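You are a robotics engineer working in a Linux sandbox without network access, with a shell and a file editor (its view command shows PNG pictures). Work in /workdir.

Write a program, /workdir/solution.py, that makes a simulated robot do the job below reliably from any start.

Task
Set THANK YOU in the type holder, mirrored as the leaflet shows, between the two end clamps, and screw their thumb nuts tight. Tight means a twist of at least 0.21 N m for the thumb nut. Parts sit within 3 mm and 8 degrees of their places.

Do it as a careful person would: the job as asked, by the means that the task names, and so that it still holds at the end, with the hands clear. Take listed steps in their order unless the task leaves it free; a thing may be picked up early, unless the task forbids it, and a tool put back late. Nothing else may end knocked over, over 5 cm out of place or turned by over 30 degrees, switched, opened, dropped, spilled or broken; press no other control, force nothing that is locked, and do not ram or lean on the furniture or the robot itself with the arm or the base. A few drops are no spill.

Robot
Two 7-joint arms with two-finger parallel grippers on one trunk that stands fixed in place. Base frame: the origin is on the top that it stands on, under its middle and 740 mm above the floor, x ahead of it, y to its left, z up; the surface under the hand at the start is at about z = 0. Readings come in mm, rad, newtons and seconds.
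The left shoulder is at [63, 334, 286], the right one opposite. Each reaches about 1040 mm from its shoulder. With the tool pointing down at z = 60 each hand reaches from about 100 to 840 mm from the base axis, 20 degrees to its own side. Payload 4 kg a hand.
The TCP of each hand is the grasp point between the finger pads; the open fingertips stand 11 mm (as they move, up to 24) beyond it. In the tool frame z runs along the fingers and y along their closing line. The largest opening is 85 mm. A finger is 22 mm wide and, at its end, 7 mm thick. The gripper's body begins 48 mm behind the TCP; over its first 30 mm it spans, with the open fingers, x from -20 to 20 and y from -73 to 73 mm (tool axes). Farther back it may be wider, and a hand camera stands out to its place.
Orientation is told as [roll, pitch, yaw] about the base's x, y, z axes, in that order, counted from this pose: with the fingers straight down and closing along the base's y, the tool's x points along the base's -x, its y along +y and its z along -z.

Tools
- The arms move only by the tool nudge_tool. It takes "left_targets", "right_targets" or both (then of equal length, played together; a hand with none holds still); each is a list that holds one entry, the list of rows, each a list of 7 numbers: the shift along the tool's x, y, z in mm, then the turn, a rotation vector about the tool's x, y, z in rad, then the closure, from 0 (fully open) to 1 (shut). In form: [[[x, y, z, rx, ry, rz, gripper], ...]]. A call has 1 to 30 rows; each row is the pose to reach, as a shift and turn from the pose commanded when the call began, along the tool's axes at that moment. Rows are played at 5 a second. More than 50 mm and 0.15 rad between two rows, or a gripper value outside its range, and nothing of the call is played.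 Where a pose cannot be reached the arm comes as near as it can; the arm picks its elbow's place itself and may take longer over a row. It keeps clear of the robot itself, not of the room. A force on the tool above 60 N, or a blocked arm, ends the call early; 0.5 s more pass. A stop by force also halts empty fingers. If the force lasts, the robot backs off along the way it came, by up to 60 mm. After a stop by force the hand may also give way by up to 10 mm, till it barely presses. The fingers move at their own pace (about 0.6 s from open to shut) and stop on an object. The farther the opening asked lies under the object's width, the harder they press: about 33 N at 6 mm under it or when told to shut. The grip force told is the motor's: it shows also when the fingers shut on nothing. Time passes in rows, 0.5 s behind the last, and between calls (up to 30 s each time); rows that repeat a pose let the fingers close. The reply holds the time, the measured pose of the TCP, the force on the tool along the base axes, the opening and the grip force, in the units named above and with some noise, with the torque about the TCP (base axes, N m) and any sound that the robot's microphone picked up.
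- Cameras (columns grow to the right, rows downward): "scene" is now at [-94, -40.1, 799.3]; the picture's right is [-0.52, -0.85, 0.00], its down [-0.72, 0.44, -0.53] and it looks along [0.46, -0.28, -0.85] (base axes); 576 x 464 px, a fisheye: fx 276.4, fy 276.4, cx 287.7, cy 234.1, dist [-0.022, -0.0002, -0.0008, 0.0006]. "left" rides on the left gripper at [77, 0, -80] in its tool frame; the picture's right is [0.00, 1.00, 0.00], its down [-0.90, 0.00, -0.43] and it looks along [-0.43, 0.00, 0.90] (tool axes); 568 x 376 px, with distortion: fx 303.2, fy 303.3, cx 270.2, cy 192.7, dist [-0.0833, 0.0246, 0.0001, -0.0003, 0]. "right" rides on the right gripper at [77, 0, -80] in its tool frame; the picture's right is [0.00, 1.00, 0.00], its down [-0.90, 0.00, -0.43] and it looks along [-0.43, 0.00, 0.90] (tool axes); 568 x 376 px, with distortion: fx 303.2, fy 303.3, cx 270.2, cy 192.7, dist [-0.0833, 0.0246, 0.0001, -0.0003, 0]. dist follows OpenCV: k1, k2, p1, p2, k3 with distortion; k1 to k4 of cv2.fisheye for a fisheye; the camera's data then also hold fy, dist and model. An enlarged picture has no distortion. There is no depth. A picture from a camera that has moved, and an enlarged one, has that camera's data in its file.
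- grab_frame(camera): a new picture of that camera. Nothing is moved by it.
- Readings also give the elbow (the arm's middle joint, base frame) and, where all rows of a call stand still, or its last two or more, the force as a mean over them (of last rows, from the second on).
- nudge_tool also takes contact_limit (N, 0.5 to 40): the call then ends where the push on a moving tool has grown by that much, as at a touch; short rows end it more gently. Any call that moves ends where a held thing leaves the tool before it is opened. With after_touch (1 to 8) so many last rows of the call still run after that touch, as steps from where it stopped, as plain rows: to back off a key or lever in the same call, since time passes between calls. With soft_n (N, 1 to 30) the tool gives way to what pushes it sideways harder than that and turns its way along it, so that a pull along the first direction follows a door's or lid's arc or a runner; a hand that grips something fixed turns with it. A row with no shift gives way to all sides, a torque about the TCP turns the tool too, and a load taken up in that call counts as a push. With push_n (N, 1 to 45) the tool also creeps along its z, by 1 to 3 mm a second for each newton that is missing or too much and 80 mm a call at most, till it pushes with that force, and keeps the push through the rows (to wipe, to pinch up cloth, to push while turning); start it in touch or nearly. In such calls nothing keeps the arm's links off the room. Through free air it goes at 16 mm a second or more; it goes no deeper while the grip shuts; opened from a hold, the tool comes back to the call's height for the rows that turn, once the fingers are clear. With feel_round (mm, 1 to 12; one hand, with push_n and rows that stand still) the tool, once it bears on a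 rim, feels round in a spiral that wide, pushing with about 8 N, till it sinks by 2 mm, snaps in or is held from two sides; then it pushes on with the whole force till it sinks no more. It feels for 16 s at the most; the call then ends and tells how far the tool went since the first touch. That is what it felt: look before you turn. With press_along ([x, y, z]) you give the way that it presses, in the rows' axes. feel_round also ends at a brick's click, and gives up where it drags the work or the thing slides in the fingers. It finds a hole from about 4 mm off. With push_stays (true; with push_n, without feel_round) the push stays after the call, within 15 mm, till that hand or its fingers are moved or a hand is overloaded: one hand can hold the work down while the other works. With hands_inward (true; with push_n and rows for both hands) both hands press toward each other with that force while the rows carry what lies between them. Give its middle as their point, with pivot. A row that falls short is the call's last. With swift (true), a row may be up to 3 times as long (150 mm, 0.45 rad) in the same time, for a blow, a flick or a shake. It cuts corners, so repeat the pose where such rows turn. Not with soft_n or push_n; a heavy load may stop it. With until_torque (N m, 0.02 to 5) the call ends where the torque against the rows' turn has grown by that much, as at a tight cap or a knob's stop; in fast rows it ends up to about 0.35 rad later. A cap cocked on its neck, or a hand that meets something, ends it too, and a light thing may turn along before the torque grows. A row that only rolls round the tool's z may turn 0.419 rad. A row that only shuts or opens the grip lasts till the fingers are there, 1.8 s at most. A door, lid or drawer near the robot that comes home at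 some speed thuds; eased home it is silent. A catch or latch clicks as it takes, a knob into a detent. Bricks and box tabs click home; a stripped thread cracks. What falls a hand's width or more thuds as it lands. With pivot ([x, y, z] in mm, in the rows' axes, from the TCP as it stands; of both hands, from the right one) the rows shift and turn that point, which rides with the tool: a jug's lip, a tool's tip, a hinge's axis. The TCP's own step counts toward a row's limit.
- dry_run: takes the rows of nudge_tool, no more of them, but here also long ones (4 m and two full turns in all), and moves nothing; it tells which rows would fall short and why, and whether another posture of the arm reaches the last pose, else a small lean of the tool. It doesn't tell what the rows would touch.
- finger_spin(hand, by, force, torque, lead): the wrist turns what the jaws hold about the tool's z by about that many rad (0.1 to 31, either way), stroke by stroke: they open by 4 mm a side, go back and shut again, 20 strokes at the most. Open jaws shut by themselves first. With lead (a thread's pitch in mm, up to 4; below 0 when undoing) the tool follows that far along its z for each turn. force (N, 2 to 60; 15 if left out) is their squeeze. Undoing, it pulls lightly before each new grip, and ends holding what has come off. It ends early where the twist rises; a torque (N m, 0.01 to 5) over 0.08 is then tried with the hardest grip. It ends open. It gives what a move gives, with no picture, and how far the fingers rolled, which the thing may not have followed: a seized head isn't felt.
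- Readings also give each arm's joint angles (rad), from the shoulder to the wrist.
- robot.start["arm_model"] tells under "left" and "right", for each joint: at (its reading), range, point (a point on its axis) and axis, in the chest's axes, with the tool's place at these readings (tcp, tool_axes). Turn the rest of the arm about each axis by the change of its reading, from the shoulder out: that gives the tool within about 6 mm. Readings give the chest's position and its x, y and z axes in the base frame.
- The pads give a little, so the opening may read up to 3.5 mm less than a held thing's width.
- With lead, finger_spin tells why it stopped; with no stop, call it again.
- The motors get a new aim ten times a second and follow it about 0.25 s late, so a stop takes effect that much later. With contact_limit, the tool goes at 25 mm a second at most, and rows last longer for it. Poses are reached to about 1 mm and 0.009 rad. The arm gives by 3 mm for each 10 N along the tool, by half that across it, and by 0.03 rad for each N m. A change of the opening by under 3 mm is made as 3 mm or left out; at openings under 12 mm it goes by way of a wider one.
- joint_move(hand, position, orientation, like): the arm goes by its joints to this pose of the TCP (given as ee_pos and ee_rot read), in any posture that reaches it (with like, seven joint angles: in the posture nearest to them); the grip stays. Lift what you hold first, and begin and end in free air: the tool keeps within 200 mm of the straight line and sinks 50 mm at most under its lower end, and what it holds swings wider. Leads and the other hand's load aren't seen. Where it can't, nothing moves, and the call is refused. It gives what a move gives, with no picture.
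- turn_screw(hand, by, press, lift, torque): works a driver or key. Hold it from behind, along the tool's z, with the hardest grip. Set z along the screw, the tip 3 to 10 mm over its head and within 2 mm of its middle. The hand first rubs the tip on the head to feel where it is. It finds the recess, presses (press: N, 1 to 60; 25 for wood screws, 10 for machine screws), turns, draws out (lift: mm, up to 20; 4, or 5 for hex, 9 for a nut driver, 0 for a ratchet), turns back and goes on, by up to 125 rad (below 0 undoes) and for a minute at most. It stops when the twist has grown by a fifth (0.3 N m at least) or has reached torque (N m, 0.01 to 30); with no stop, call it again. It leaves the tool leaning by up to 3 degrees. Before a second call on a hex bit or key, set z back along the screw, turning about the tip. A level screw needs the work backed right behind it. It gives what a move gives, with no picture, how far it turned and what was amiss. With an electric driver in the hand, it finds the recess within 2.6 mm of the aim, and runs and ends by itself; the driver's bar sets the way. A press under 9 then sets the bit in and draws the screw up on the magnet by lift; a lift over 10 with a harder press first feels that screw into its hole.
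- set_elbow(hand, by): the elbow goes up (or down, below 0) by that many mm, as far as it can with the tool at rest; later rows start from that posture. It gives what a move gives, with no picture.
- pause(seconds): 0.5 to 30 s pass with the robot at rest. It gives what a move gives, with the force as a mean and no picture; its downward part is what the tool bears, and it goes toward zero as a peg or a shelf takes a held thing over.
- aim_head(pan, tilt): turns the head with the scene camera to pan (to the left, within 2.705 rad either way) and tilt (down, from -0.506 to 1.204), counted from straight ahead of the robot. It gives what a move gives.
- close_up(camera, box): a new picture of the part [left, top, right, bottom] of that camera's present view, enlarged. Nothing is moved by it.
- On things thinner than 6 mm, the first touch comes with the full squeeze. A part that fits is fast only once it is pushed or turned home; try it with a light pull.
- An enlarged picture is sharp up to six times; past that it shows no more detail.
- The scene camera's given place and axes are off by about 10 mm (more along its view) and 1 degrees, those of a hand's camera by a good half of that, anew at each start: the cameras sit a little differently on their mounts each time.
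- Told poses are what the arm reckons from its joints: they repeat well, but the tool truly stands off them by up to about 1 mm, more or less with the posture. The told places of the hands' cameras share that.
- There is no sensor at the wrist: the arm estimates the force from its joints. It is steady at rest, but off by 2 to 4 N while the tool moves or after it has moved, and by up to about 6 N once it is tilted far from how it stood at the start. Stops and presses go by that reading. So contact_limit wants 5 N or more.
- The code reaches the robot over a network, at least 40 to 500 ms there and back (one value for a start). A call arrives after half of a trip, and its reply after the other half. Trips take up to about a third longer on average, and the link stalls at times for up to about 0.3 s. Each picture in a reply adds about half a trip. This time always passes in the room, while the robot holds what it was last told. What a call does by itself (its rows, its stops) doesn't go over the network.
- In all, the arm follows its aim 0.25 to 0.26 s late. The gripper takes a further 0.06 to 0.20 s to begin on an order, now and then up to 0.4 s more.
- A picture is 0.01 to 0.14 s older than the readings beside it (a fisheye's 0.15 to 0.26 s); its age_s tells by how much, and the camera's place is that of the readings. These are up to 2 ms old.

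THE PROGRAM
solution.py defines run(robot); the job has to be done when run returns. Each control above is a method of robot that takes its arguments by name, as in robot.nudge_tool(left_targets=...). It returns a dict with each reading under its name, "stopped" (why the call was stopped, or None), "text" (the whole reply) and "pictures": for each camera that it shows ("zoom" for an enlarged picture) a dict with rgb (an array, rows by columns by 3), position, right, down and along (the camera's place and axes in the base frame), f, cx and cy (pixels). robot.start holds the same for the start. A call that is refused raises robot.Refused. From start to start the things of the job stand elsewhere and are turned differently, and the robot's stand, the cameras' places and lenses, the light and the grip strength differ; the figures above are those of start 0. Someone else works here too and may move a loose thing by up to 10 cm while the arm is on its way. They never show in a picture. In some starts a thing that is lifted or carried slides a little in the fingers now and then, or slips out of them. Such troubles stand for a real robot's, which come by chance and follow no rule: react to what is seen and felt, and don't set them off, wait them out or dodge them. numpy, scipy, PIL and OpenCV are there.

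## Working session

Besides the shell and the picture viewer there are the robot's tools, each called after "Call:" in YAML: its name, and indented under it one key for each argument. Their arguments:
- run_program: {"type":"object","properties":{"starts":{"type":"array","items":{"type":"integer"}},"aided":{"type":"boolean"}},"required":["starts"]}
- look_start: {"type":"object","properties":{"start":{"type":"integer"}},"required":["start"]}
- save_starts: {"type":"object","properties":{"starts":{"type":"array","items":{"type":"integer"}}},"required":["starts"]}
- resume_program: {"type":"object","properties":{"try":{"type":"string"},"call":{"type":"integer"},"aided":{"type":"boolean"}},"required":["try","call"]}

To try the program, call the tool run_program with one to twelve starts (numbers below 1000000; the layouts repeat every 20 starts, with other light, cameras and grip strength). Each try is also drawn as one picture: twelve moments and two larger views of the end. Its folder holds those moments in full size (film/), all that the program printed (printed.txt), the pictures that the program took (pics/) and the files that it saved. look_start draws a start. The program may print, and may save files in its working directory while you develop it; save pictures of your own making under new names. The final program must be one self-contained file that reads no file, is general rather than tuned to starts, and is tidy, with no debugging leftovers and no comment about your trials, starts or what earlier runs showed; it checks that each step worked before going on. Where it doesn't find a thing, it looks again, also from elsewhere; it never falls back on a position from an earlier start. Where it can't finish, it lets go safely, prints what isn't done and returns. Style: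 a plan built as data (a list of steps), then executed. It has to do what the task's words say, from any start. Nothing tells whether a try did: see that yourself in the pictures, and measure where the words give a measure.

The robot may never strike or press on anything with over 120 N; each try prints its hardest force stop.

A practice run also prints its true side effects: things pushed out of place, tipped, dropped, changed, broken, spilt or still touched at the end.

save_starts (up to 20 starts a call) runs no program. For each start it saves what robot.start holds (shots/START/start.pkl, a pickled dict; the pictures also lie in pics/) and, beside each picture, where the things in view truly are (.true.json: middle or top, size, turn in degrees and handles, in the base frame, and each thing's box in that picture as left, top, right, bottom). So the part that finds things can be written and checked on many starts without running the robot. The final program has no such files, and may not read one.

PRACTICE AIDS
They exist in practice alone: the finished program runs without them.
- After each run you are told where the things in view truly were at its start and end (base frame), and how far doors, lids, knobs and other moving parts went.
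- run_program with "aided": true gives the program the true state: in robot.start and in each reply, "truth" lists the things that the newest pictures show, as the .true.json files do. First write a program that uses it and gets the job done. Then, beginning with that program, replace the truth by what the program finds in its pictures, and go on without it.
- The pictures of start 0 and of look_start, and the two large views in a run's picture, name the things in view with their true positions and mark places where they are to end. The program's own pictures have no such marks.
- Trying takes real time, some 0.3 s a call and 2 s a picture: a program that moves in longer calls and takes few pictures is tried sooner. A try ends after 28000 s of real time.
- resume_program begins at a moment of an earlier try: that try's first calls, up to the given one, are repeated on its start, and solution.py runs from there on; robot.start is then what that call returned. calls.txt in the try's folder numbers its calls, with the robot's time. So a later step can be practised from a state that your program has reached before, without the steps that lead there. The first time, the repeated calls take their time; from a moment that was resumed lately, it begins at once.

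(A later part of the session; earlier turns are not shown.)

```bash
cd /workdir; kill 10611 10613; pkill -f t_job.py; pkill -f t_tip3.py; cat tmp/t_two.py; ./build.sh; export OMP_NUM_THREADS=1; cat src/d_room.py
```

```text
import sys; sys.path.insert(0,'/workdir/tmp')
from t_job import *
import faulthandler; faulthandler.dump_traceback_later(float(sys.argv[3]),exit=True)
_way=Room.way
def way(room,arm,start,end,balls,others=()):
    t=time.time(); r=_way(room,arm,start,end,balls,others)
    if r is None or time.time()-t>3:
        H=inv(room.holder)
        q=arm.posture(start); L=arm.toward(q,frame(*start))[1]; q2=arm.posture(end); L2=arm.toward(q2,frame(*end))[1]
        print('  way',r is not None,arm.name,'from',apply(H,start[:3]).round(),arm.polar(start),'to',apply(H,end[:3]).round(),arm.polar(end),'wall',[round(400-apply(H,l[:,:3])[:,1].max()) for l in (L,L2)],'sh',apply(H,arm.shoulder).round(),len(others),round(time.time()-t),flush=True)
    return r
Room.way=way
sol.print=lambda *a: print('   ',*a)
go(int(sys.argv[2]),int(sys.argv[1]))
# ---------------------------------------------------------------------------------- planning

HOLDER_BOXES = [(0, 0, 124, 56, PLATE_TOP), (0, 0, 142, 11, PLATE_TOP), (0, 0, 59, 12, RAIL_TOP),
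                (0, 50, 78, 5, RAIL_TOP), (0, -50, 78, 5, RAIL_TOP),
                (STUD_X, 0, 4, 4, STUD_TOP), (-STUD_X, 0, 4, 4, STUD_TOP)]
TABLE_CELLS = grid(np.arange(-550, 551, 50), np.arange(-350, 351, 50), 15).reshape(-1, 3)
FREE_SPOTS = grid(np.arange(-300, 301, 60), np.arange(-250, 111, 60)).reshape(-1, 3)
PITCHES = np.arange(-9, 10) * 0.1
DEPTHS = [9.5, 4.5, 3.5, 2.5, 0.8, -3]  # how far the fingertips may reach down past the middle of a part
SHIFTS = [-4.5, 0, 3]  # and how far aside, so that they also clear the table when it has been turned over
RESTS = [(360, HIGH), (460, HIGH), (350, 450), (245, 135)]  # radius from the shoulder, and height
TABLE = Solid(frame(z=-50), (2000, 2000, 50))
SPARE = np.array([0.06, 0.06, 0.06, 0.06, 0.06, 0.25, 0.06])  # from the joints' ends; a straight wrist flips over
WALL_MARGIN = 32.0  # the elbow is thicker than the links
PLAY = 10.0  # the fingers open by this much more than a part is wide


@dataclass(eq=False)
class Hold:
    arm: Arm
    part: Part
    grip: np.ndarray  # the hand's frame in the part's
    width: float
    stance: np.ndarray  # the part's frame over a spot, as near to upright as this hold can lay it down

    @property
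    def held(self):
        return Part(self.part.kind, self.arm.hand @ inv(self.grip))

    @property
    def rights(self):
        return self.stance[2, 2] > self.part.place[2, 2] + 0.01

    @property
    def bites(self):
        """Whether the pads reach far enough.  A nut that they grip short of its middle is squeezed out."""
        return self.part.kind != "nut" or apply(inv(self.grip), (0, 0, DISC))[2] + tip_depth(self.width) > -2

    def pose(self, place):
        return self.arm.unwound(place @ self.grip)

    def fingers(self):
        return hand_balls(round(self.width + PLAY))

    def balls(self):
        corners = Part(self.part.kind, inv(self.grip)).corners()
        return np.vstack([self.fingers(), np.c_[corners, np.zeros(len(corners))]])


def effort(hold, goal):
    """A rough measure in seconds, by which plain, near and well seen holds come first."""
    arm, pick, put = hold.arm, hold.pose(hold.part.place), hold.pose(goal)
    outward = max(0, *(pose[4] * np.cos(arm.polar(pose)[3]) for pose in (pick, put)))  # it straightens the wrist
    awkwardness = 8 * max(abs(pick[4]), abs(put[4])) + 20 * outward ** 2 + 3 * max(map(arm.strain, (pick, put))) ** 2
    return travel(arm.pose, above(pick), above(put)) + awkwardness + hold.part.seen_from / 300


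def paths(arm, start, end):
    """Paths between two poses: the plain arc, if possible with the hand upright, then detours, the shortest first."""
    start, end = arm.polar(start), arm.polar(end)
    upright = [np.r_[polar[:4], 0] for polar in (start, end) if abs(polar[4]) > 0.25]
    if upright and max(map(arm.strain, arm.poses(upright))) < 1:
        yield arm.arcs([start, *upright, end])
    yield arm.arcs([start, end])
    dice = np.random.default_rng(0)

    def raised(polar, height):
        return np.r_[polar[:2], max(polar[2], height), polar[3:]]

    def astray(share):
        polar = dice.normal(start + (end - start) * share, (0.2, 90, 0, 1, 0.15))
        return np.r_[polar[:2], dice.uniform(CARRY, HIGH + 30), polar[3:]]

    detours = [[np.r_[start[:3], end[3:]]], [np.r_[end[:3], start[3:]]], [raised(end, start[2])],
               [raised(start, end[2])], [raised(start, HIGH), raised(end, HIGH)]]
    detours += [[np.r_[polar[0], radius, 135, roll, 0] for polar in (start, end)]
                for radius in (225, 245) for roll in (start[3], end[3], -2, -1, 0, 1, 2)]
    detours += [[astray(0.5)] for _ in range(100)] + [[astray(0.15), astray(0.85)] for _ in range(400)]
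    yield from sorted((arm.arcs([start, *vias, end]) for vias in detours
                       if all(arm.strain(via) < 1 for via in arm.poses(vias))), key=len)


class Room:
    """What is known of the table, and the ways that the arms can take over it."""

    def __init__(self, arms):
        self.arms = arms
        self.fixed = POST + [arm.column for arm in arms]
        self.holder, self.furniture = None, []
        self.loose, self.placed = [], {}
        self.unseen, self.lost_at = np.ones(len(TABLE_CELLS), bool), None
        self.barred, self.spent = [], []  # poses that did not work out, and spots to which the part has been moved

    @property
    def obstacles(self):
        return self.fixed + self.furniture

    def furnish(self, views):
        leaflet, _ = max((find_leaflet(view, self.holder) for view in views), key=lambda found: found[1])
        wall, _ = max((find_wall(view, self.holder) for view in views), key=lambda found: found[1])
        sheet = leaflet @ frame(0, -7, 0, pi / 2, -pi / 3)
        self.furniture = [Solid(sheet @ frame(150, 0, -20), (150, 210, 20), 8),
                          Solid(leaflet @ frame(0, 155, 125), (210, 35, 130), 8),
                          Solid(wall @ frame(0, 200 - WALL_MARGIN, 500), (2000, 200, 1000))]

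    def relax(self):
        """Forgets what did not work out, and gives up the margin round the leaflet."""
        self.barred, self.spent = [], []
        for solid in self.furniture:
            solid.radius = 0

    def holder_solids(self):
        return [Solid(self.holder @ frame(x, y, top / 2), (a, b, top / 2)) for x, y, a, b, top in HOLDER_BOXES]

    @property
    def known(self):
        return [*self.loose, *self.placed.values()]

    def neighbours(self, place, but=None):
        """The low things round a place."""
        parts = [part for part in self.known if part is not but and apart(part.place, place) < 150]
        return [solid for part in parts for solid in part.solids()] + self.holder_solids()

    def parts(self, kind):
        return [part for part in self.loose if part.kind == kind]

    def on_holder(self, place):
        x, y, _ = apply(inv(self.holder), place[:3, 3])
        return abs(x) < 128 and abs(y) < 60

    def is_free(self, spot, radius, but=None):
        return clearance(np.r_[spot[:2, 3], 5, radius], self.neighbours(spot, but) + self.obstacles) > 0

    # What the pictures show

    def in_sight(self, eye, points, solids, radius=0.0):
        """For each point, whether a cone of that radius from the eye to it is clear of the solids."""
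        points = np.reshape(points, (-1, 1, 3))
        lengths = norm(points - eye, axis=-1, keepdims=True)
        shares = 45 / lengths + (1 - 45 / lengths) * np.linspace(0, 1, 24)[:, None]
        rays = eye + shares * (points - eye)
        return np.all([(solid.distance(rays) > radius * shares[..., 0]).all(1) for solid in solids], axis=0)

    def in_plain_view(self, view, points, solids):
        points = np.reshape(points, (-1, 3))
        around = points[:, None] + grid([-25, 25], [-25, 25]).reshape(-1, 3)
        sharp = norm(points - view.eye, axis=1) ** 2 / view.eye[2] < 1.9 * view.picture["f"]
        return sharp & np.isfinite(view.colours(around)).all((1, 2)) & self.in_sight(view.eye, points, solids, 20)

    def notice(self, view, base, screens=None):
        """Takes the parts in a picture into the list.  Given what may screen parts, strikes out the missing."""
        solids = (screens or []) + self.obstacles
        if screens:
            self.unseen &= ~self.in_plain_view(view, apply(base, TABLE_CELLS), solids)
            self.loose = [part for part in self.loose if not self.in_plain_view(view, part.middle, solids)[0]
                          or part.stray and agreement(view, part) > 0]
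        seen = [part for part in self.loose if part.stray]
        for _, part in sorted((hit for family in FAMILIES for hit in match(view, base, family)),
                              key=lambda hit: -hit[0]):
            if not any(part.overlaps(other) for other in seen):
                seen.append(part)
                if not self.on_holder(part.place) and self.in_sight(view.eye, part.middle, solids)[0]:
                    self.enter(part, view)

    def enter(self, part, view):
        part.seen_from = norm(view.eye - part.middle)
        same = [other for other in self.loose if part.overlaps(other) or
                other.kind == part.kind and apart(part.place, other.place) < 30]
        if all(part.seen_from < max(other.seen_from, 300) for other in same):
            self.loose = [other for other in self.loose if other not in same] + [part]

    def suspects(self, view, base, kind, screens):
        """Points at which a picture shows the material of a kind of part, though no part is known there."""
        points = blobs(view, base, SHAPES[kind].material, self.known)
        return list(points[self.in_sight(view.eye, points, screens + self.obstacles, 12)])

    def lose(self, place):
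        """Marks the table round a place as to be looked at anew."""
        self.lost_at = np.r_[place[:2, 3], 15]
        self.unseen |= norm(apply(self.holder, TABLE_CELLS) - self.lost_at, axis=1) < 150

    # Ways

    def easy(self, arm, joints, path, others=(), elbow_free=False):
        """For each pose of a path, whether the joints are off their ends and the links are clear."""
        postures, links = arm.follow(joints, path, elbow_free)
        least_spare, least_gap = (SPARE / 3, 0) if elbow_free else (SPARE, 8)
        off_ends = (arm.spare(postures) > np.minimum(least_spare, arm.spare(joints) - 0.03)).all(1)
        solids = [solid for solid in (*self.obstacles, *others) if solid is not arm.column]
        gaps = np.min([solid.distance(links[..., :3]).min(1) for solid in solids], axis=0) - LINK
        return off_ends & (gaps > least_gap) & (np.abs(postures[:, 2] - joints[2]) < 0.8)

    def way(self, arm, start, end, balls, others=()):
        """The poses of the quickest clear way between two, or None."""
        solids = [*self.obstacles, *others, *(solid for part in self.loose if part.stray for solid in part.solids())]
        margin = min(20, clearance(place_balls([start, end], balls), solids) - 1)
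        clear = (path for path in paths(arm, start, end) if clearance(place_balls(path, balls), solids) > margin
                 and clearance(place_balls(subdivide([start, *path], 15), balls), solids) > margin)
        joints = arm.posture(start)
        return next((path for path in clear if self.easy(arm, joints, path, others)[1:].all()), None)

    def way_on(self, arm, end, balls):
        """The way from where an arm stands.  If it is hemmed in where it rests, it first goes back as it came."""
        path = self.way(arm, arm.pose, end, balls)
        if path is None and arm.way_back:
            onward = self.way(arm, arm.way_back[-1], end, balls)
            return None if onward is None else np.vstack([arm.way_back, onward])
        return path

    def allows(self, arm, poses, balls, margin):
        """Whether the arm can go straight through the poses."""
        if max(map(arm.strain, poses)) > 1:
            return False
        if any(arm is other and travel(poses[0], pose) < 0.15 for other, pose in self.barred):
            return False
        if clearance(place_balls(np.linspace(poses[0], poses[-1], 5), balls), self.obstacles) < margin:
            return False
        joints = arm.posture(poses[0])
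        return (arm.spare(joints) > SPARE + 0.03).all() and self.easy(arm, joints, np.array(poses)).all()

    def fits(self, hold, place, low_things=()):
        """Whether the hand can come down to the part, or with it, at that place."""
        pose = hold.pose(place)
        return (clearance(place_balls(np.linspace(pose, above(pose), 7), hold.fingers()), low_things) > 0.9
                and self.allows(hold.arm, [above(pose), pose], hold.balls(), 4))

    def holds(self, part):
        """The holds by which a part can be taken and put in place."""
        if not part.is_plain:
            return
        shape, low_things = part.shape, self.neighbours(part.place, part)
        for arm, (line, width, direct) in itertools.product(self.arms, shape.grasps):
            hold = Hold(arm, part, line @ frame(z=tip_depth(width) - shape.depth), width, np.eye(4))
            if direct and self.fits(hold, part.place, low_things):
                yield hold

    def any_holds(self, part):
        """The holds by which a part can be taken and laid down on the table, however it lies."""
        low_things = self.neighbours(part.place, part)
        level = [(line, width) for line, width, _ in part.shape.grasps if abs((part.place @ line)[2, 1]) < 0.02]
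        for arm, (line, width), pitch in itertools.product(self.arms, level, PITCHES):
            *middle, lean = pose_of(part.place @ line)
            turns = [turn for turn in wrap(np.arange(4) * pi / 2 - lean) if abs(pitch + turn) < PITCHES[-1] + 0.01]
            turn = max(turns, key=lambda turn: (frame(pitch=lean + turn) @ inv(line))[2, 2] - abs(turn) / 10)
            stance = Part(part.kind, frame(pitch=lean + turn) @ rigid((0, 0, 0), line[:3, :3].T)).lowered(0)
            plain = [(depth, 0) for depth in DEPTHS if depth <= part.shape.depth]
            for depth, shift in itertools.product(DEPTHS, SHIFTS) if abs(turn) > 1 else plain:
                tips = frame(*middle) @ frame(shift * np.sign(pitch), 0, 11 * abs(np.sin(pitch)) - depth, 0, pitch)
                hold = Hold(arm, part, inv(part.place) @ tips @ frame(z=tip_depth(width)), width, stance)
                on_table = place_balls([hold.pose(part.lowered(0)), hold.pose(stance)], hold.fingers())
                if hold.bites and clearance(on_table, [TABLE]) > 1.5 and self.fits(hold, part.place, low_things):
                    yield hold
                    break

    def goals(self, hold, step):
        """The frames in which the hold can put its part in place."""
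        symmetry = hold.part.shape.symmetry
        for yaw in np.arange(symmetry) * 2 * pi / symmetry:
            goal = hold.arm.holder @ frame(*step.place) @ frame(yaw=yaw)
            if step.action != "screw" or 0.6 < hold.arm.polar(hold.pose(goal))[3] < 2.2:
                yield goal

    def spots(self, hold, but=None):
        """Frames on the table in which the hold's part can be laid down."""
        places = [hold.arm.holder @ frame(*spot) for spot in FREE_SPOTS]
        return [place @ frame(yaw=yaw) @ hold.stance for place in places if self.is_free(place, 70, but)
                for yaw in np.arange(0.2, 2 * pi, pi / 3)]

    def can_carry(self, hold, goal):
        arm, pick, put = hold.arm, above(hold.pose(hold.part.place)), above(hold.pose(goal))
        return self.fits(hold, goal) and self.way(arm, pick, put, hold.balls()) is not None

    def can_fetch(self, hold):
        return self.way_on(hold.arm, above(hold.pose(hold.part.place)), hold.fingers()) is not None

    def is_handy(self, part, step):
        """Whether a part can with ease be put in place from where it lies, or else be turned more upright."""
        if part.tilt > 0.02:
            return any(hold.rights for hold in self.any_holds(part))
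        return part.kind != step.kind or any(
            self.can_carry(hold, goal) for hold in self.holds(part)
            if not hold.arm.strain(hold.pose(part.place)) for goal in self.goals(hold, step))

    def transfer(self, parts, step):
        """A hold by which one of the parts can be put in place, and its goal."""
        transfers = [(hold, goal) for part in parts for hold in self.holds(part) for goal in self.goals(hold, step)]
        can_fetch = cache(self.can_fetch)
        return next(((hold, goal) for hold, goal in sorted(transfers, key=lambda transfer: effort(*transfer))
                     if can_fetch(hold) and self.can_carry(hold, goal)), None)

    def relocation(self, parts, step):
        """A hold by which one of the parts can be laid where it is handier, and its goal."""
        holds = sorted((hold for part in parts for hold in self.any_holds(part)),
                       key=lambda hold: effort(hold, hold.part.place) - 30 * hold.rights)
        for hold in filter(self.can_fetch, holds[:30]):
            spots = [spot for spot in self.spots(hold, hold.part) if hold.arm.strain(hold.pose(spot)) < 0.6
                     and (hold.rights or all(apart(spot, other) > 90 for other in self.spent))]
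            handy = (spot for spot in sorted(spots, key=lambda spot: effort(hold, spot)) if self.fits(hold, spot)
                     and (hold.rights or self.is_handy(Part(hold.part.kind, spot), step)))
            for spot in itertools.islice(handy, 5):
                if self.can_carry(hold, spot):
                    return hold, spot
        return None

    def plan(self, step):
        """A hold, the part's goal, and whether that is its place in the holder and not just a handier one."""
        parts = [part for part in self.parts(step.kind) if self.on_holder(part.place)] or self.parts(step.kind)
        crowd = [other for other in self.loose
                 if other not in parts and any(apart(other.place, part.place) < 70 for part in parts)]
        for method, choice in ((self.transfer, parts), (self.relocation, parts), (self.relocation, crowd)):
            found = method(choice, step)
            if found:
                return *found, method == self.transfer
        return None

    def outlooks(self, point, heights):
        """Arms and poses from which a hand's camera has the point in the middle, the upright and near first."""
        choices = [(arm, arm.unwound(frame(*point[:2], 0, yaw, pitch) @ frame(39 - 0.48 * height, 0, height)))
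                   for arm in self.arms for height in heights for yaw in np.arange(0, 2 * pi, pi / 6)
                   for pitch in (0, -0.35, 0.4, -0.55, 0.8)]
        for arm, pose in sorted(choices, key=lambda choice: travel(choice[0].pose, choice[1]) + 100 * abs(choice[1][4])):
            if (self.in_sight(apply(frame(*pose), CAMERA), point, self.obstacles, 10)[0]
                    and self.allows(arm, [pose], hand_balls(FULL_OPENING), 20)):
                yield arm, pose

    def rests(self, arm):
        """Poses in which an arm can wait, as far as it can swing to either side; the handiest first."""
        start, _, _, roll, _ = arm.polar(arm.pose)
        found = []
        for sense in (1, -1):
            for bearing in np.arange(start + sense * 0.125, sense * 2.9, sense * 0.25):
                poses = arm.poses([(bearing, radius, z, np.clip(roll, -1.5, 1.5), 0) for radius, z in RESTS])
                poses = [pose for pose in poses if self.allows(arm, [pose], hand_balls(FULL_OPENING), 20)]
                if not poses:
                    break
                found += [pose for pose in poses if abs(apply(inv(self.holder), pose[:3])[0]) < 800]
        return sorted(found, key=lambda pose: travel(arm.pose, pose) + norm(pose[:2] - arm.shoulder[:2]) / 200
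                      - norm(pose[:2] + arm.shoulder[:2] * (-1, 1)) / 100)
```

```bash
cd /workdir; cat src/c_arm.py
```

```text
# ---------------------------------------------------------------------------------- the arms

TOOL_AXES = np.diag([-1.0, 1, -1, 1])
FULL_OPENING, WRIST, LINK, CAMERA = 85, 309.0, 48.0, (-77, 0, 80)
ROWS, STRIDE, TURN = 20, 45.0, 0.14
CARRY, HIGH = 92.0, 330.0  # heights of the TCP that clear the parts, and the leaflet
POST = [rod((0, 0, -40), (0, 0, 10), 42), rod((0, 0, 0), (0, 0, 70), 34), Solid(frame(-19, 0, 103), (91, 25, 9)),
        rod((-5, 0, 100), (-150, 0, 760), 22)]


def tip_depth(opening):
    """How far the fingertips stand beyond the TCP."""
    return 24 - 13 * (opening / FULL_OPENING) ** 3


@cache
def hand_balls(opening):
    """Balls (x, y, z, radius) that fill the hand, in its frame."""
    tip, half = -tip_depth(opening), opening / 2
    side = [(x, half + 3.5, tip + 3.5, 3.5) for x in (-7.5, 0, 7.5)]
    side += [(x, half + 6, tip + z, 6) for x in (-5, 5) for z in (13, 24)]
    side += [(0, half + 12, tip + 42, 15), (0, 53, 63, 20), (0, 22, 63, 20), (-50, 22, 160, 28)]
    middle = [(0, 0, z, 46) for z in (115, 165, 215, 265)] + [(32, 0, 110, 30), (-50, 0, 110, 28), (-85, 0, 95, 26)]
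    return np.array(side + [(x, -y, z, radius) for x, y, z, radius in side] + middle, float)


def place_balls(poses, balls):
    """The balls of a hand at each of the poses."""
    frames = frame(*np.reshape(poses, (-1, 5)).T)
    centres = balls[:, :3] @ frames[:, :3, :3].transpose(0, 2, 1) + frames[:, None, :3, 3]
    return np.concatenate([centres, np.broadcast_to(balls[:, 3:], centres.shape[:2] + (1,))], -1)


def subdivide(poses, stride):
    """Poses along the straight lines through the given ones, without the first."""
    path = []
    for a, b in itertools.pairwise(poses):
        count = int(max(norm((b - a)[:3]) / stride, norm((b - a)[3:]) / TURN)) + 1
        path += [a + (b - a) * k / count for k in range(1, count + 1)]


def travel(*poses):
    """The time that the way through the poses takes."""
    return sum(np.hypot(norm((b - a)[:3]) / 225, norm((b - a)[3:]) / 0.7) for a, b in itertools.pairwise(poses))


def above(pose, height=None):
    """The pose drawn back along the fingers till the TCP is at that height, or clear of the parts."""
    height = height or max(CARRY, pose[2] + 40)
    return pose_like(frame(*pose) @ frame(z=(height - pose[2]) / np.cos(pose[4])), pose)


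def pose_like(matrix, near):
    """The pose of a frame, with the count of turns in its yaw as in another pose."""
    pose = pose_of(matrix)
    pose[3] = near[3] + wrap(pose[3] - near[3])
    return pose


class Arm:
    def __init__(self, robot, name):
        self.robot, self.name = robot, name
        start = robot.start
        model, chest = start["arm_model"][name], rigid(start["chest position"], np.array(start["chest axes"]).T)
        self.points, self.axes = apply(chest, model["point"]), np.array(model["axis"]) @ chest[:3, :3].T
        self.zero, self.limits = np.array(model["at"]), np.array(model["range"])
        self.limits[[1, 5], 0] = 0  # neither the upper arm nor the wrist is to bend backward
        self.home = chest @ rigid(model["tcp"], np.array(model["tool_axes"]).T) @ TOOL_AXES
        self.senses = np.sign([self.axes[0, 2], self.axes[6] @ self.home[:3, 2]])
        self.shoulder = np.r_[self.points[0, :2], self.points[1, 2]]
        self.column = rod((*self.shoulder[:2], 0), self.shoulder, 50)
        self.mount, self.holder = np.eye(4), None
        self.opening, self.way_back = FULL_OPENING, []
        self.read(start)

    # Its geometry

    def polar(self, pose):
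        """The wrist's bearing and radius from the shoulder, the TCP's height, the roll and the pitch.

        The roll is about how far the last joint stands from its middle.
        """
        x, y = pose[:2] + WRIST * np.sin(pose[4]) * np.array([np.cos(pose[3]), np.sin(pose[3])]) - self.shoulder[:2]
        return np.array([np.arctan2(y, x), np.hypot(x, y), pose[2], pose[3] - np.arctan2(y, x) - pi, pose[4]])

    def poses(self, polars):
        bearing, radius, z, roll, pitch = np.transpose(polars)
        yaw, lean = bearing + pi + roll, WRIST * np.sin(pitch)
        return np.stack([self.shoulder[0] + radius * np.cos(bearing) - lean * np.cos(yaw),
                         self.shoulder[1] + radius * np.sin(bearing) - lean * np.sin(yaw), z, yaw, pitch], -1)

    def arcs(self, polars):
        """Poses a row apart on the arcs through polar poses, without the first."""
        path = []
        for a, b in itertools.pairwise(polars):
            steps = np.diff(self.poses(np.linspace(a, b, 9)), axis=0) * 8
            count = int(max(norm(steps[:, :3], axis=1).max() / STRIDE, norm(steps[:, 3:], axis=1).max() / TURN)) + 1
            path.append(self.poses(np.linspace(a, b, count + 1)[1:]))
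        return np.vstack(path)

    def unwound(self, matrix, roll=0.0):
        """The pose of a frame, with the count of turns that leaves the roll near the given one."""
        return pose_like(matrix, (0, 0, 0, self.polar(pose_of(matrix))[0] + pi + roll))

    def strain(self, pose):
        """0 well inside the arm's range, and 1 at its end."""
        _, radius, z, roll, pitch = self.polar(pose)
        span = np.hypot(radius, z + WRIST * np.cos(pitch) - self.shoulder[2])
        return max(0, (310 - span) / 45, (span - 680) / 40, (abs(roll) - 2.6) / 0.38)

    def forward(self, joints):
        """The hand's frame, and a point and the axis of each joint."""
        moved, points, axes = np.eye(4), [], []
        for point, axis, angle in zip(self.points, self.axes, joints - self.zero):
            points.append(apply(moved, point))
            axes.append(moved[:3, :3] @ axis)
            turn = cv2.Rodrigues(axis * angle)[0]
            moved = moved @ rigid(point - turn @ point, turn)
        return moved @ self.home, np.array(points), np.array(axes)

    def toward(self, joints, target, elbow_free=False):
        """The joints after their least move toward a frame, and balls that fill the links."""
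        hand, points, axes = self.forward(joints)
        error = np.r_[(target - hand)[:3, 3] / 1000, cv2.Rodrigues(target[:3, :3] @ hand[:3, :3].T)[0].ravel()]
        jacobian = np.r_[np.cross(axes, hand[:3, 3] - points).T / 1000, axes.T] * [1, 1, elbow_free, 1, 1, 1, 1]
        change = jacobian.T @ np.linalg.solve(jacobian @ jacobian.T + 1e-5 * np.eye(6), error)
        centres = np.r_[np.linspace(points[1], points[3], 7)[1:], np.linspace(points[3], points[5], 6)[1:]]
        return joints + change / max(1, 2 * norm(change)), np.c_[centres, np.full(len(centres), LINK)]

    def posture(self, pose):
        """The joints for a pose with the elbow at its highest."""
        bearing, _, _, roll, _ = self.polar(pose)
        joints = np.array([self.senses[0] * bearing, 0.6, 0, 1.7, 0, 0.85, self.senses[1] * roll])
        for _ in range(8):
            joints, _ = self.toward(joints, frame(*pose))
        return joints

    def swivel(self, joints):
        """How far the elbow is turned from its highest place, round the line from shoulder to wrist."""
        shoulder, elbow, wrist = self.forward(joints)[1][[1, 3, 5]]
        normal = np.cross(elbow - shoulder, wrist - shoulder)
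        return np.arcsin(min(1, abs(normal[2]) / norm(normal) * norm(wrist - shoulder) / norm((wrist - shoulder)[:2])))

    def spare(self, joints):
        return np.minimum(joints - self.limits[:, 0], self.limits[:, 1] - joints)

    def follow(self, joints, path, elbow_free=False):
        """For each pose of a path, the joints, and balls that fill the links."""
        postures, links = [], []
        for target in frame(*path.T):
            for _ in range(2):
                joints, balls = self.toward(joints, target, elbow_free)
            postures.append(joints)
            links.append(balls)
        return np.array(postures), np.array(links)

    def solids(self, pose=None):
        """What the arm fills now, or would fill at a pose."""
        hand, points, _ = self.forward(self.joints if pose is None else self.posture(pose))
        return [rod(points[1], points[3], LINK), rod(points[3], points[5], LINK),
                *(Solid(hand @ frame(*ball[:3]), (0, 0, 0), ball[3]) for ball in hand_balls(round(self.width)))]

    # Its controls

    def read(self, reply, aim=None):
        """Takes in a reply.  Rows count from the commanded frame, which is kept track of as aim."""
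        self.joints = np.array(reply[f"{self.name}_joint angles"])
        self.width = reply[f"{self.name}_width"]
        self.hand = rigid(reply[f"{self.name}_ee_pos"],
                          Rotation.from_euler("xyz", reply[f"{self.name}_ee_rot"]).as_matrix())
        error = np.full(6, np.inf) if aim is None else untwist(inv(aim) @ self.hand)
        if norm(error[:3]) > 5 or norm(error[3:]) > 0.03:
            self.aim, self.sureness = self.hand, 1
        else:
            self.sureness = min(self.sureness + 1, 6)
            self.aim = aim @ twist(error / self.sureness)
        self.pose = self.unwound(self.aim, self.senses[1] * self.joints[6])

    def rows(self, poses):
        origin = inv(self.aim @ TOOL_AXES)
        return [[*map(float, untwist(origin @ frame(*pose) @ TOOL_AXES)), float(1 - self.opening / FULL_OPENING)]
                for pose in poses]

    def nudge(self, rows, aim=None, **options):
        """Plays the rows.  Returns why they were not played to their end, or None."""
        reply = self.robot.nudge_tool(**{f"{self.name}_targets": [rows]}, **options)
        hindrance = reply["stopped"] or ("out of reach" if "out of reach" in reply["text"] else None)
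        self.read(reply, None if hindrance else aim)
        return hindrance

    def stay(self, count=1, **options):
        return self.nudge([[0, 0, 0, 0, 0, 0, float(1 - self.opening / FULL_OPENING)]] * count,
                          None if options else self.aim, **options)

    def play(self, path, **options):
        self.way_back = []
        return self.nudge(self.rows(path), frame(*path[-1]), **options)

    def move(self, *poses, stride=STRIDE, **options):
        """Goes through the poses on straight lines.  Returns why it ended early, or None."""
        path = subdivide([self.pose, *poses], stride)
        for stretch in np.array_split(path, (len(path) - 1) // ROWS + 1):
            hindrance = self.play(stretch, **options)
            if hindrance:
                return hindrance
        return None

    def go(self, *poses):
        hindrance = self.move(*poses)
        if hindrance:
            raise Setback(f"the {self.name} arm did not get through: {hindrance}")

    def feel(self, *poses):
        """Goes slowly.  Returns whether it got there without being stopped by a touch."""
        return not self.move(*poses, stride=4, contact_limit=14)

    def set_opening(self, opening):
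        self.opening = opening
        self.stay()

    def would_pass(self, path):
        reply = self.robot.dry_run(**{f"{self.name}_targets": [self.rows(path)]})
        return "fall short" not in reply["text"]

    def raise_elbow(self):
        self.read(self.robot.set_elbow(hand=self.name, by=300), self.aim)

    def unfold(self, pose):
        """Goes by its joints into the plain posture for an upright pose."""
        with suppress(self.robot.Refused):
            self.read(self.robot.joint_move(hand=self.name, position=pose[:3].tolist(),
                                            orientation=[0, 0, float(wrap(pose[3]))], like=self.posture(pose).tolist()))

    def spin(self, force, torque):
        """Turns what is between the fingers down its thread.  Returns whether it came tight."""
        reply = self.robot.finger_spin(hand=self.name, by=31, lead=THREAD_LEAD, force=force, torque=torque)
        self.read(reply)
        return "torque asked" in (reply["stopped"] or "")

    def look(self):
        return View(self.robot.grab_frame(camera=self.name)["pictures"][self.name], self.mount)
```

```bash
cd /workdir; export OMP_NUM_THREADS=1; timeout 200 python3 -u tmp/t_two.py 0 3 120 2>&1 | tail -40
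```

```text
START 3 rests [75, 46]
   examine
    Setback: there is no way to take the clamp.
   examine
    Setback: there is no way to take the clamp.
   examine
    Setback: there is no way to take the clamp.
Timeout (0:02:00)!
Thread 0x00007ff5eb509780 (most recent call first):
  File "/workdir/sol.py", line 118 in distance
  File "/workdir/sol.py", line 130 in <genexpr>
  File "/workdir/sol.py", line 130 in clearance
  File "/workdir/sol.py", line 1162 in fits
  File "/workdir/sol.py", line 1172 in holds
  File "/workdir/sol.py", line 1219 in <genexpr>
  File "/workdir/sol.py", line 1218 in is_handy
  File "/workdir/sol.py", line 1237 in <genexpr>
  File "/workdir/sol.py", line 1238 in relocation
  File "/workdir/sol.py", line 1249 in plan
  File "/workdir/sol.py", line 1711 in attempt
  File "/workdir/sol.py", line 1751 in carry_out
  File "/workdir/tmp/t_job.py", line 50 in go
  File "/workdir/tmp/t_two.py", line 14 in <module>
```

```bash
cd /workdir; cat src/e_job.py
```

```text
# ---------------------------------------------------------------------------------- the work

# The hand's x, z and yaw in the holder's frame for the views by which its camera is calibrated.
CALIBRATION_VIEWS = [(-50, 220, 0), (-100, 110, 0), (100, 110, 0), (100, 110, pi), (-100, 110, pi), (50, 220, pi)]
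UPRIGHT_SHARE = 0.82  # fewer of a nut's edges agree with a close view if it lies upside down
ATTEMPTS = 20


class Job:
    def __init__(self, robot):
        self.robot = robot
        self.arms = [Arm(robot, name) for name in ("left", "right")]
        self.room = Room(self.arms)
        self.scene_mount = np.eye(4)
        self.hold = None

    # Getting about

    def other(self, arm):
        return self.arms[arm is self.arms[0]]

    def follow(self, arm, path):
        """Plays a path.  The elbow drifts aside as the hand turns, and is raised again when need be."""
        raised = False
        while len(path):
            easy = self.room.easy(arm, arm.joints, path[:ROWS], self.other(arm).solids(), elbow_free=True)
            stretch = path[:len(easy) if easy.all() else np.argmin(easy)]
            passable = len(stretch) and arm.would_pass(stretch)
            if passable:
                hindrance = arm.play(stretch)
                if hindrance:
                    raise Setback(f"the {arm.name} arm was stopped on its way: {hindrance}")
                path = path[len(stretch):]
            elif raised:
                self.room.barred.append((arm, path[-1]))
                raise Setback(f"the {arm.name} arm cannot go the way that was planned")
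            raised = not (passable and easy.all()) or arm.swivel(arm.joints) > min(0.4, arm.joints[5] / 2)
            if raised:
                arm.raise_elbow()

    def balls(self, arm):
        """Balls that fill the hand and what it holds."""
        if self.hold and self.hold.arm is arm:
            return self.hold.balls()
        return hand_balls(round(arm.opening))

    def travel(self, arm, pose):
        """Takes an arm to a pose.  It first draws back if the other arm cannot get out of its way."""
        for _ in range(2):
            path = self.room.way_on(arm, pose, self.balls(arm))
            if path is None:
                break
            sweep = [arm.follow(arm.posture(arm.pose), path)[1], place_balls([*path, above(pose, 30)], self.balls(arm))]
            if self.make_room(self.other(arm), np.vstack([part.reshape(-1, 4) for part in sweep])):
                return self.follow(arm, path)
            self.rest(arm, sorted(self.room.rests(arm), key=lambda rest: -norm(rest[:2] - self.other(arm).pose[:2])))
        self.room.barred.append((arm, pose))
        raise Setback(f"the {arm.name} arm has no clear way")

    def make_room(self, arm, sweep):
        """Takes an arm out of the way of the other.  Returns whether that worked."""
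        gap = clearance(sweep, arm.solids())
        if gap < 50:
            gaps = [(min(clearance(sweep, arm.solids(pose)), 70), pose) for pose in self.room.rests(arm)]
            self.rest(arm, [pose for wider, pose in sorted(gaps, key=lambda pair: -pair[0]) if wider > max(gap, 0) + 10])
        return clearance(sweep, arm.solids()) > 5

    def rest(self, arm, poses):
        for pose in itertools.islice(poses, 4):
            path = self.room.way(arm, arm.pose, pose, self.balls(arm), self.other(arm).solids())
            if path is not None:
                way_back = [*path[-2::-1], arm.pose, *arm.way_back]
                self.follow(arm, path)
                arm.way_back = way_back
                return

    def unfold(self):
        """Brings an arm that is bent backward into the plain posture."""
        for arm in self.arms:
            if arm.joints[[1, 5]].min() < 0:
                arm.move(np.r_[arm.pose[:2], max(arm.pose[2], HIGH), arm.pose[3:]])
                arm.unfold(next((pose for pose in self.room.rests(arm) if pose[2] >= HIGH), arm.pose))

    def views_of(self, point, heights):
        """Views of a point by the hands' cameras, each from another side."""
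        tried = []
        while True:
            choices = ((arm, pose) for arm, pose in self.room.outlooks(point, heights)
                       if all(abs(wrap(pose[3] - yaw)) > 1 for yaw in tried))
            arm, pose = next(choices, (None, None))
            if arm is None:
                return
            tried.append(pose[3])
            with suppress(Setback):
                self.travel(arm, pose)
                yield arm, arm.look()

    # Finding things

    def scene(self):
        return View(self.robot.grab_frame(camera="scene")["pictures"]["scene"], self.scene_mount)

    def scene_tiles(self, scene):
        """Enlarged pictures that cover the table."""
        tiles, size = [], scene.rgb.shape[1::-1]
        for x, y in itertools.product((-380, 0, 380), (-160, 160)):
            corners = scene.pixels(apply(self.room.holder, grid([x - 230, x + 230], [y - 200, y + 200]))).reshape(-1, 2)
            low, high = np.clip([corners.min(0), corners.max(0)], 0, size)
            if (high - low).min() > 20:
                with suppress(self.robot.Refused):
                    reply = self.robot.close_up(camera="scene", box=[*map(int, low), *map(int, high)])
                    tiles.append(reply["pictures"]["zoom"])
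        return tiles

    def spot_holder(self):
        """A view of the scene that shows the holder, and the holder's frame in it."""
        scene = View(self.robot.start["pictures"]["scene"], self.scene_mount)
        for pan in (0, -0.6, 0.6, None):
            holder = find_holder(scene)
            if holder is not None:
                return scene, holder
            if pan is not None:
                self.robot.aim_head(pan=pan, tilt=1.0)
                scene = self.scene()
        raise Setback("the type holder is not to be seen")

    def overlook_holder(self):
        """The holder's frame as a hand's camera sees it from high up."""
        for _, view in self.views_of(self.room.holder[:3, 3], [HIGH]):
            guess = find_holder(view)
            if guess is None or travel(pose_of(inv(guess) @ self.room.holder), np.zeros(5)) > 0.4:
                guess = self.room.holder
            _, share, traced = fit(view, HOLDER_EDGES, guess, *HOLDER_FIT)
            if share > 0.5:
                return calibrate([view], [traced], guess, HAND_MOUNT, FREE_ON_TABLE)[1]
        raise Setback("the hands' cameras do not find the type holder")

    def calibrate_hand(self, arm):
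        """Finds the mount of the hand's camera and the holder's frame.  Returns the pictures taken."""
        room, views, traces = self.room, [], []
        for x, z, yaw in CALIBRATION_VIEWS:
            polar = arm.polar(arm.unwound(room.holder @ frame(x, 0, z, yaw)))
            choices = [arm.poses(polar + (0, out, up, turn, 0)) for out, up, turn in sorted(
                itertools.product((0, 40, -40, 80, -80, -120, -160), (0, 50), (0, 0.5, -0.5)),
                key=lambda change: norm(np.multiply(change, (1, 1, 100))))]
            pose = next((pose for pose in choices if room.allows(arm, [pose], hand_balls(FULL_OPENING), 20)), None)
            if pose is not None:
                with suppress(Setback):
                    self.travel(arm, pose)
                    view = arm.look()
                    _, share, traced = fit(view, HOLDER_EDGES, room.holder, *HOLDER_FIT)
                    if share > 0.25:
                        views.append(view)
                        traces.append(traced)
        if len(views) >= 3:
            mount, holder, _ = calibrate(views, traces, room.holder, HAND_MOUNT, FREE_ON_TABLE)
            views = [View(view.picture, mount) for view in views]
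            traces = [trace(view, HOLDER_EDGES, holder, 2) for view in views]
            mount, holder, error = calibrate(views, traces, holder, HAND_MOUNT, FREE_ON_TABLE)
            if error < 0.5:
                arm.mount, arm.holder = mount, holder
                return [view.picture for view in views]
        print(f"The {arm.name} hand's camera could not be calibrated, so that hand is left out.")
        return []

    def survey(self):
        room = self.room
        for arm in self.arms:
            if arm.pose[2] < HIGH:
                arm.move(above(arm.pose, HIGH))
        scene, room.holder = self.spot_holder()
        traced = fit(scene, HOLDER_EDGES, room.holder, HOLDER_FIT[0], (15, 8, 6))[2]
        tiles = self.scene_tiles(scene)
        room.furnish([scene])

        def align(holder):
            room.holder = holder
            self.scene_mount = calibrate([scene], [traced], holder, SCENE_MOUNT, np.full(6, 1e-4))[0]
            room.furnish([View(scene.picture, self.scene_mount)])

        self.unfold()
        align(self.overlook_holder())
        pictures = {}
        for arm in sorted(self.arms, key=lambda arm: apart(arm.hand, room.holder)):
            pictures[arm] = self.calibrate_hand(arm)
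            if pictures[arm]:
                align(arm.holder)
        room.arms = [arm for arm in self.arms if pictures[arm]]
        for tile in tiles:
            room.notice(View(tile, self.scene_mount), room.holder)
        for arm in room.arms:
            for picture in pictures[arm][::5]:
                room.notice(View(picture, arm.mount), arm.holder)

    def screens(self):
        """What the arms and the part in hand hide."""
        return [solid for thing in self.arms + ([self.hold.held] if self.hold else []) for solid in thing.solids()]

    def take_in(self, view, base):
        self.room.notice(view, base, self.screens())

    def examine(self, kind, point):
        """Looks from all sides at what may be a part of that kind, and takes it into the list if it is.

        If the figure on its top shows at the same place from two sides, it stands upright.
        """
        room, views, sightings, material = self.room, [], [], SHAPES[kind].material
        for count, (arm, view) in zip(range(4), self.views_of(point, [150, 220, HIGH])):
            self.take_in(view, arm.holder)
            here = [part for part in room.parts(kind) if norm(part.middle - point) < 35]
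            if any(part.is_at(other.place) for part in here for other in sightings):
                return
            sightings += here
            room.loose = [part for part in room.loose if part not in here]
            near = [blob for blob in blobs(view, arm.holder, material, room.known) if norm(blob - point) < 60]
            if near:
                views.append(view)
                point = min(near, key=lambda blob: norm(blob - point))
            elif count and not views:
                return
        if len(views) > 1:
            part, filled = locate(views, kind, point, room.known, arm.holder[2, 3])
            if filled > 0.35:
                room.loose.append(part)

    def search_views(self):
        """Lists of views and their bases: where a part was lost, from the head, and all over the table."""
        room = self.room
        cells = apply(room.holder, TABLE_CELLS)

        def by_hand(point):
            return [(view, arm.holder) for arm, view in itertools.islice(self.views_of(point, [220, HIGH]), 1)]

        if room.lost_at is not None:
            yield by_hand(room.lost_at)
        yield [(View(tile, self.scene_mount), room.holder) for tile in self.scene_tiles(self.scene())]
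        for anew in (False, True):
            room.unseen |= anew
            while room.unseen.any():
                crowds = (norm(cells[:, None] - cells[room.unseen], axis=-1) < 160).sum(1)
                index = np.argmax(crowds * room.unseen)
                room.unseen[index] = False
                yield by_hand(cells[index])

    def search(self, kind, count):
        """Looks round till so many parts of a kind are known."""
        room, examined = self.room, []
        for views in self.search_views():
            for view, base in views:
                self.take_in(view, base)
            for point in [point for pair in views for point in room.suspects(*pair, kind, self.screens())]:
                if len(room.parts(kind)) < count and all(norm(point - other) > 30 for other in examined):
                    examined.append(point)
                    self.examine(kind, point)
            if len(room.parts(kind)) >= count:
                room.lost_at = None
                return
        raise Impasse(f"a {kind} is not to be found")

    # Handling parts

    def inspect(self, hold):
        """Looks at the part under the hand.  Returns whether it is still about there, and can be taken so."""
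        room, arm, old = self.room, hold.arm, hold.part
        view, part = arm.look(), old
        if not (old.stray and agreement(view, old) > 0.3):
            room.loose.remove(old)
            self.take_in(view, arm.holder)
            part = min(room.parts(old.kind), key=lambda part: apart(part.place, old.place), default=None)
            if old.stray or part is None or apart(part.place, old.place) > 20:
                room.barred.append((arm, arm.pose))
                room.lose(old.place)
                self.examine(old.kind, old.middle)
                return False
        elif not old.is_plain:
            return True
        place, share, _ = fit(view, part.shape.edges, part.place, *STANDING_FIT)
        if part.kind == "nut" and share < UPRIGHT_SHARE:
            room.loose.remove(part)
            room.loose.append(stray(part.kind, part.place @ frame(z=2 * DISC, pitch=pi), arm.holder[2, 3]))
            return False
        x, y, _, yaw, _ = pose_of(place if share > 0.5 else part.place)
        old_yaw = pose_of(old.place)[3]
        turn = wrap(yaw - old_yaw, 2 * pi / part.shape.symmetry)
        part.place, hold.part = frame(x, y, part.place[2, 3], old_yaw + turn), part
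        return abs(turn) < 0.3 and room.fits(hold, part.place, room.neighbours(part.place, part))

    def pick_up(self, hold):
        room, arm, pose = self.room, hold.arm, hold.pose(hold.part.place)
        room.loose.remove(hold.part)
        if arm.feel(above(pose, pose[2] + 25), pose):
            arm.set_opening(0)
        if abs(arm.width - hold.width) > 2.5:
            arm.set_opening(hold.width + PLAY)
            room.barred.append((arm, above(pose)))
            room.lose(hold.part.place)
            raise Setback(f"the fingers did not get hold of the {hold.part.kind}")
        self.hold = hold
        arm.go(pose + (0, 0, 25, 0, 0), above(pose))

    def check_hold(self):
        """Measures how the part sits in the fingers.  Returns the view."""
        hold, arm = self.hold, self.hold.arm
        if abs(arm.width - hold.width) > 2.5:
            raise Setback(f"the {hold.part.kind} has slipped")
        view = arm.look()
        place, share, _ = fit(view, hold.part.shape.edges, hold.held.place, *HELD_FIT, pose_of(hold.grip)[3])
        if share < 0.5:
            raise Setback(f"the {hold.part.kind} does not sit in the fingers as it should")
        hold.grip = inv(place) @ arm.hand
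        return view

    def check_stand(self, level):
        """Measures the hold more closely, now that the part is known to stand at that level."""
        hold, arm = self.hold, self.hold.arm
        view, place = arm.look(), hold.held.place
        ray = apply(place, (0, 0, hold.part.shape.height)) - view.eye
        guess = frame(*place[:3, 3] + ray * (level - place[2, 3]) / ray[2], pose_of(place)[3])
        place, share, _ = fit(view, hold.part.shape.edges, guess, *STANDING_FIT)
        if share > 0.5:
            hold.grip = inv(place) @ arm.hand

    def lower(self, goal, *offsets):
        """Takes the part slowly through offsets (x, z) from its goal.  Returns how high above that it ends."""
        hold, arm = self.hold, self.hold.arm
        if offsets:
            arm.feel(*(hold.pose(arm.holder @ frame(x, 0, z) @ inv(arm.holder) @ goal) for x, z in offsets))
        return hold.held.place[2, 3] - goal[2, 3]

    def let_go(self):
        hold, self.hold = self.hold, None
        hold.arm.set_opening(hold.width + PLAY)

    def lift(self, arm):
        if arm.pose[2] < CARRY - 3:
            arm.go(above(arm.pose))

    def lay_down(self, spot):
        """Lays the part on the table, if the spot is free."""
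        hold = self.hold
        self.take_in(hold.arm.look(), hold.arm.holder)
        if not self.room.is_free(spot, 62):
            raise Setback("the spot on the table is taken")
        self.lower(spot, (0, 25), (0, -1))
        self.let_go()
        self.room.loose.append(Part(hold.part.kind, spot, stray=spot[2, 2] < 0.9))
        self.lift(hold.arm)

    # The three actions; each begins with the part held over its goal

    def hang(self, step, goal, depth=2.5):
        """Puts the part's hole over the stud and lowers it till it is less than depth above its goal."""
        arm = self.hold.arm
        for _ in range(3):
            self.check_hold()
            height = self.lower(goal, (0, STUD_TOP - step.place[2] + 5), (0, depth - 3.5))
            if height > depth:
                arm.stay(2, push_n=10, feel_round=3)
                height = self.lower(goal)
            if height < depth:
                return self.let_go()
            self.lift(arm)
        raise Setback(f"the {step.kind} does not go over the stud")

    def set(self, step, goal):
        """Lowers the block a little to the right of its place, and slides it against its neighbour."""
        arm, lead = self.hold.arm, min(3, COLUMNS[-1] - step.place[0])
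        over_rails = RAIL_TOP - PLATE_TOP + 3
        self.check_hold()
        for aside in (3, 3, 3, 14, 26):
            height = self.lower(goal, (aside, 35), (aside, over_rails), (lead, over_rails), (lead, -2.5))
            if height < 5:
                self.check_stand(PLATE_TOP)
                self.lower(goal, (0, 0.5))
                if apart(self.hold.held.place, goal) > 1.2:
                    self.lower(goal, (0, 1.5))
                return self.let_go()
            if height < over_rails + 2:
                self.check_stand(RAIL_TOP)
                self.lift(arm)
            else:
                self.lift(arm)
                self.check_hold()
        raise Setback(f"the {step.kind} block does not go down between the rails")

    def screw(self, step, goal):
        """Starts the nut on its stud and turns it tight.  The fingers creep up it, and are set anew in between."""
        hold, arm = self.hold, self.hold.arm
        self.hang(step, goal, depth=10)
        for force, torque in SPINS:
            if arm.spin(force, torque):
                return
            arm.stay()
            arm.feel(hold.pose(frame(z=1) @ goal))
        print(f"Not sure: the twist was not reached at the step to {step}.")

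    def sighting(self, view, kind, goal):
        """The part that a picture shows at that goal, or None."""
        place, share, _ = fit(view, SHAPES[kind].edges, goal, *STANDING_FIT)
        part = Part(kind, place)
        return part if share > 0.5 and part.is_at(goal) else None

    def confirm(self, steps, views):
        """Looks till the parts of the steps have been seen in their places.  The others count as lost."""
        room, steps = self.room, list(steps)
        for step in steps:
            room.placed.pop(step, None)
        for arm, view in views:
            for step in list(steps):
                part = self.sighting(view, step.kind, arm.holder @ frame(*step.place))
                if part:
                    room.placed[step] = part
                    steps.remove(step)
            if not steps:
                return
        room.lose(room.holder @ frame(*steps[0].place))
        trouble = Impasse if any(step.action == "screw" for step in steps) else Setback
        raise trouble(f"the {steps[0].kind} does not sit in its place")

    def verify(self, arm, step, goal):
        self.lift(arm)
        others = itertools.islice(self.views_of(goal[:3, 3], [CARRY + 30, 220]), 2)
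        self.confirm([step], itertools.chain([(arm, arm.look())], others))

    # The plan

    def attempt(self, step):
        """Puts a part in place, or does what must come first: finds it, or lays it where it is handier."""
        room = self.room
        needed = sum(other.kind == step.kind and other not in room.placed for other in PLAN)
        if len(room.parts(step.kind)) < needed:
            self.search(step.kind, needed)
        plan = room.plan(step)
        if plan is None:
            room.relax()
            self.examine(step.kind, room.parts(step.kind)[0].middle)
            raise Setback(f"there is no way to take the {step.kind}")
        hold, goal, final = plan
        arm = hold.arm
        arm.opening = hold.width + PLAY
        self.travel(arm, above(hold.pose(hold.part.place)))
        if self.inspect(hold):
            self.pick_up(hold)
            self.travel(arm, above(hold.pose(goal)))
            if final:
                getattr(self, step.action)(step, goal)
                self.verify(arm, step, goal)
            else:
                self.lay_down(goal)
                room.spent += [] if hold.rights else [goal]

    def recover(self):
        """Gets the hands empty and up."""
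        hold = self.hold
        if hold and hold.arm.width < 6:
            self.room.lose(hold.arm.hand)
            self.let_go()
        for arm in self.arms:
            self.lift(arm)
        self.unfold()
        if self.hold:
            spots = sorted(self.room.spots(hold), key=lambda spot: travel(hold.arm.pose, hold.pose(spot)))
            for spot in itertools.islice((spot for spot in spots if self.room.fits(hold, spot)), 1):
                self.travel(hold.arm, above(hold.pose(spot)))
                self.lay_down(spot)

    def carry_out(self, step):
        self.room.spent.clear()
        for _ in range(ATTEMPTS):
            try:
                self.recover()
                if not self.hold:
                    self.attempt(step)
            except (Setback, self.robot.Refused) as setback:
                print(f"Setback: {setback}.")
            if step in self.room.placed:
                print(f"Done: {step}.")
                return
        raise Impasse(f"all attempts to {step} have failed")

    def execute(self, plan):
        """Carries out the steps, looks the work over, and does again what has come undone."""
        for _ in range(3):
            for step in plan:
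                if step not in self.room.placed:
                    self.carry_out(step)
            try:
                return self.confirm(plan, itertools.islice(self.views_of(self.room.holder[:3, 3], [150, 220]), 4))
            except Setback as setback:
                print(f"Setback: {setback}.")

    def finish(self):
        for _ in range(3):
            with suppress(Setback):
                self.recover()
        for arm in self.room.arms:
            if arm.pose[2] < HIGH - 50:
                with suppress(Setback):
                    self.rest(arm, (pose for pose in self.room.rests(arm) if pose[2] >= HIGH))


def run(robot):
    job = Job(robot)
    try:
        job.survey()
        job.execute(PLAN)
    except (Setback, Impasse, robot.Refused) as reason:
        print(f"Giving up: {reason}.")
    if job.room.holder is not None:
        job.finish()
    for step in PLAN:
        if step not in job.room.placed:
            print(f"Not done: {step}.")
```

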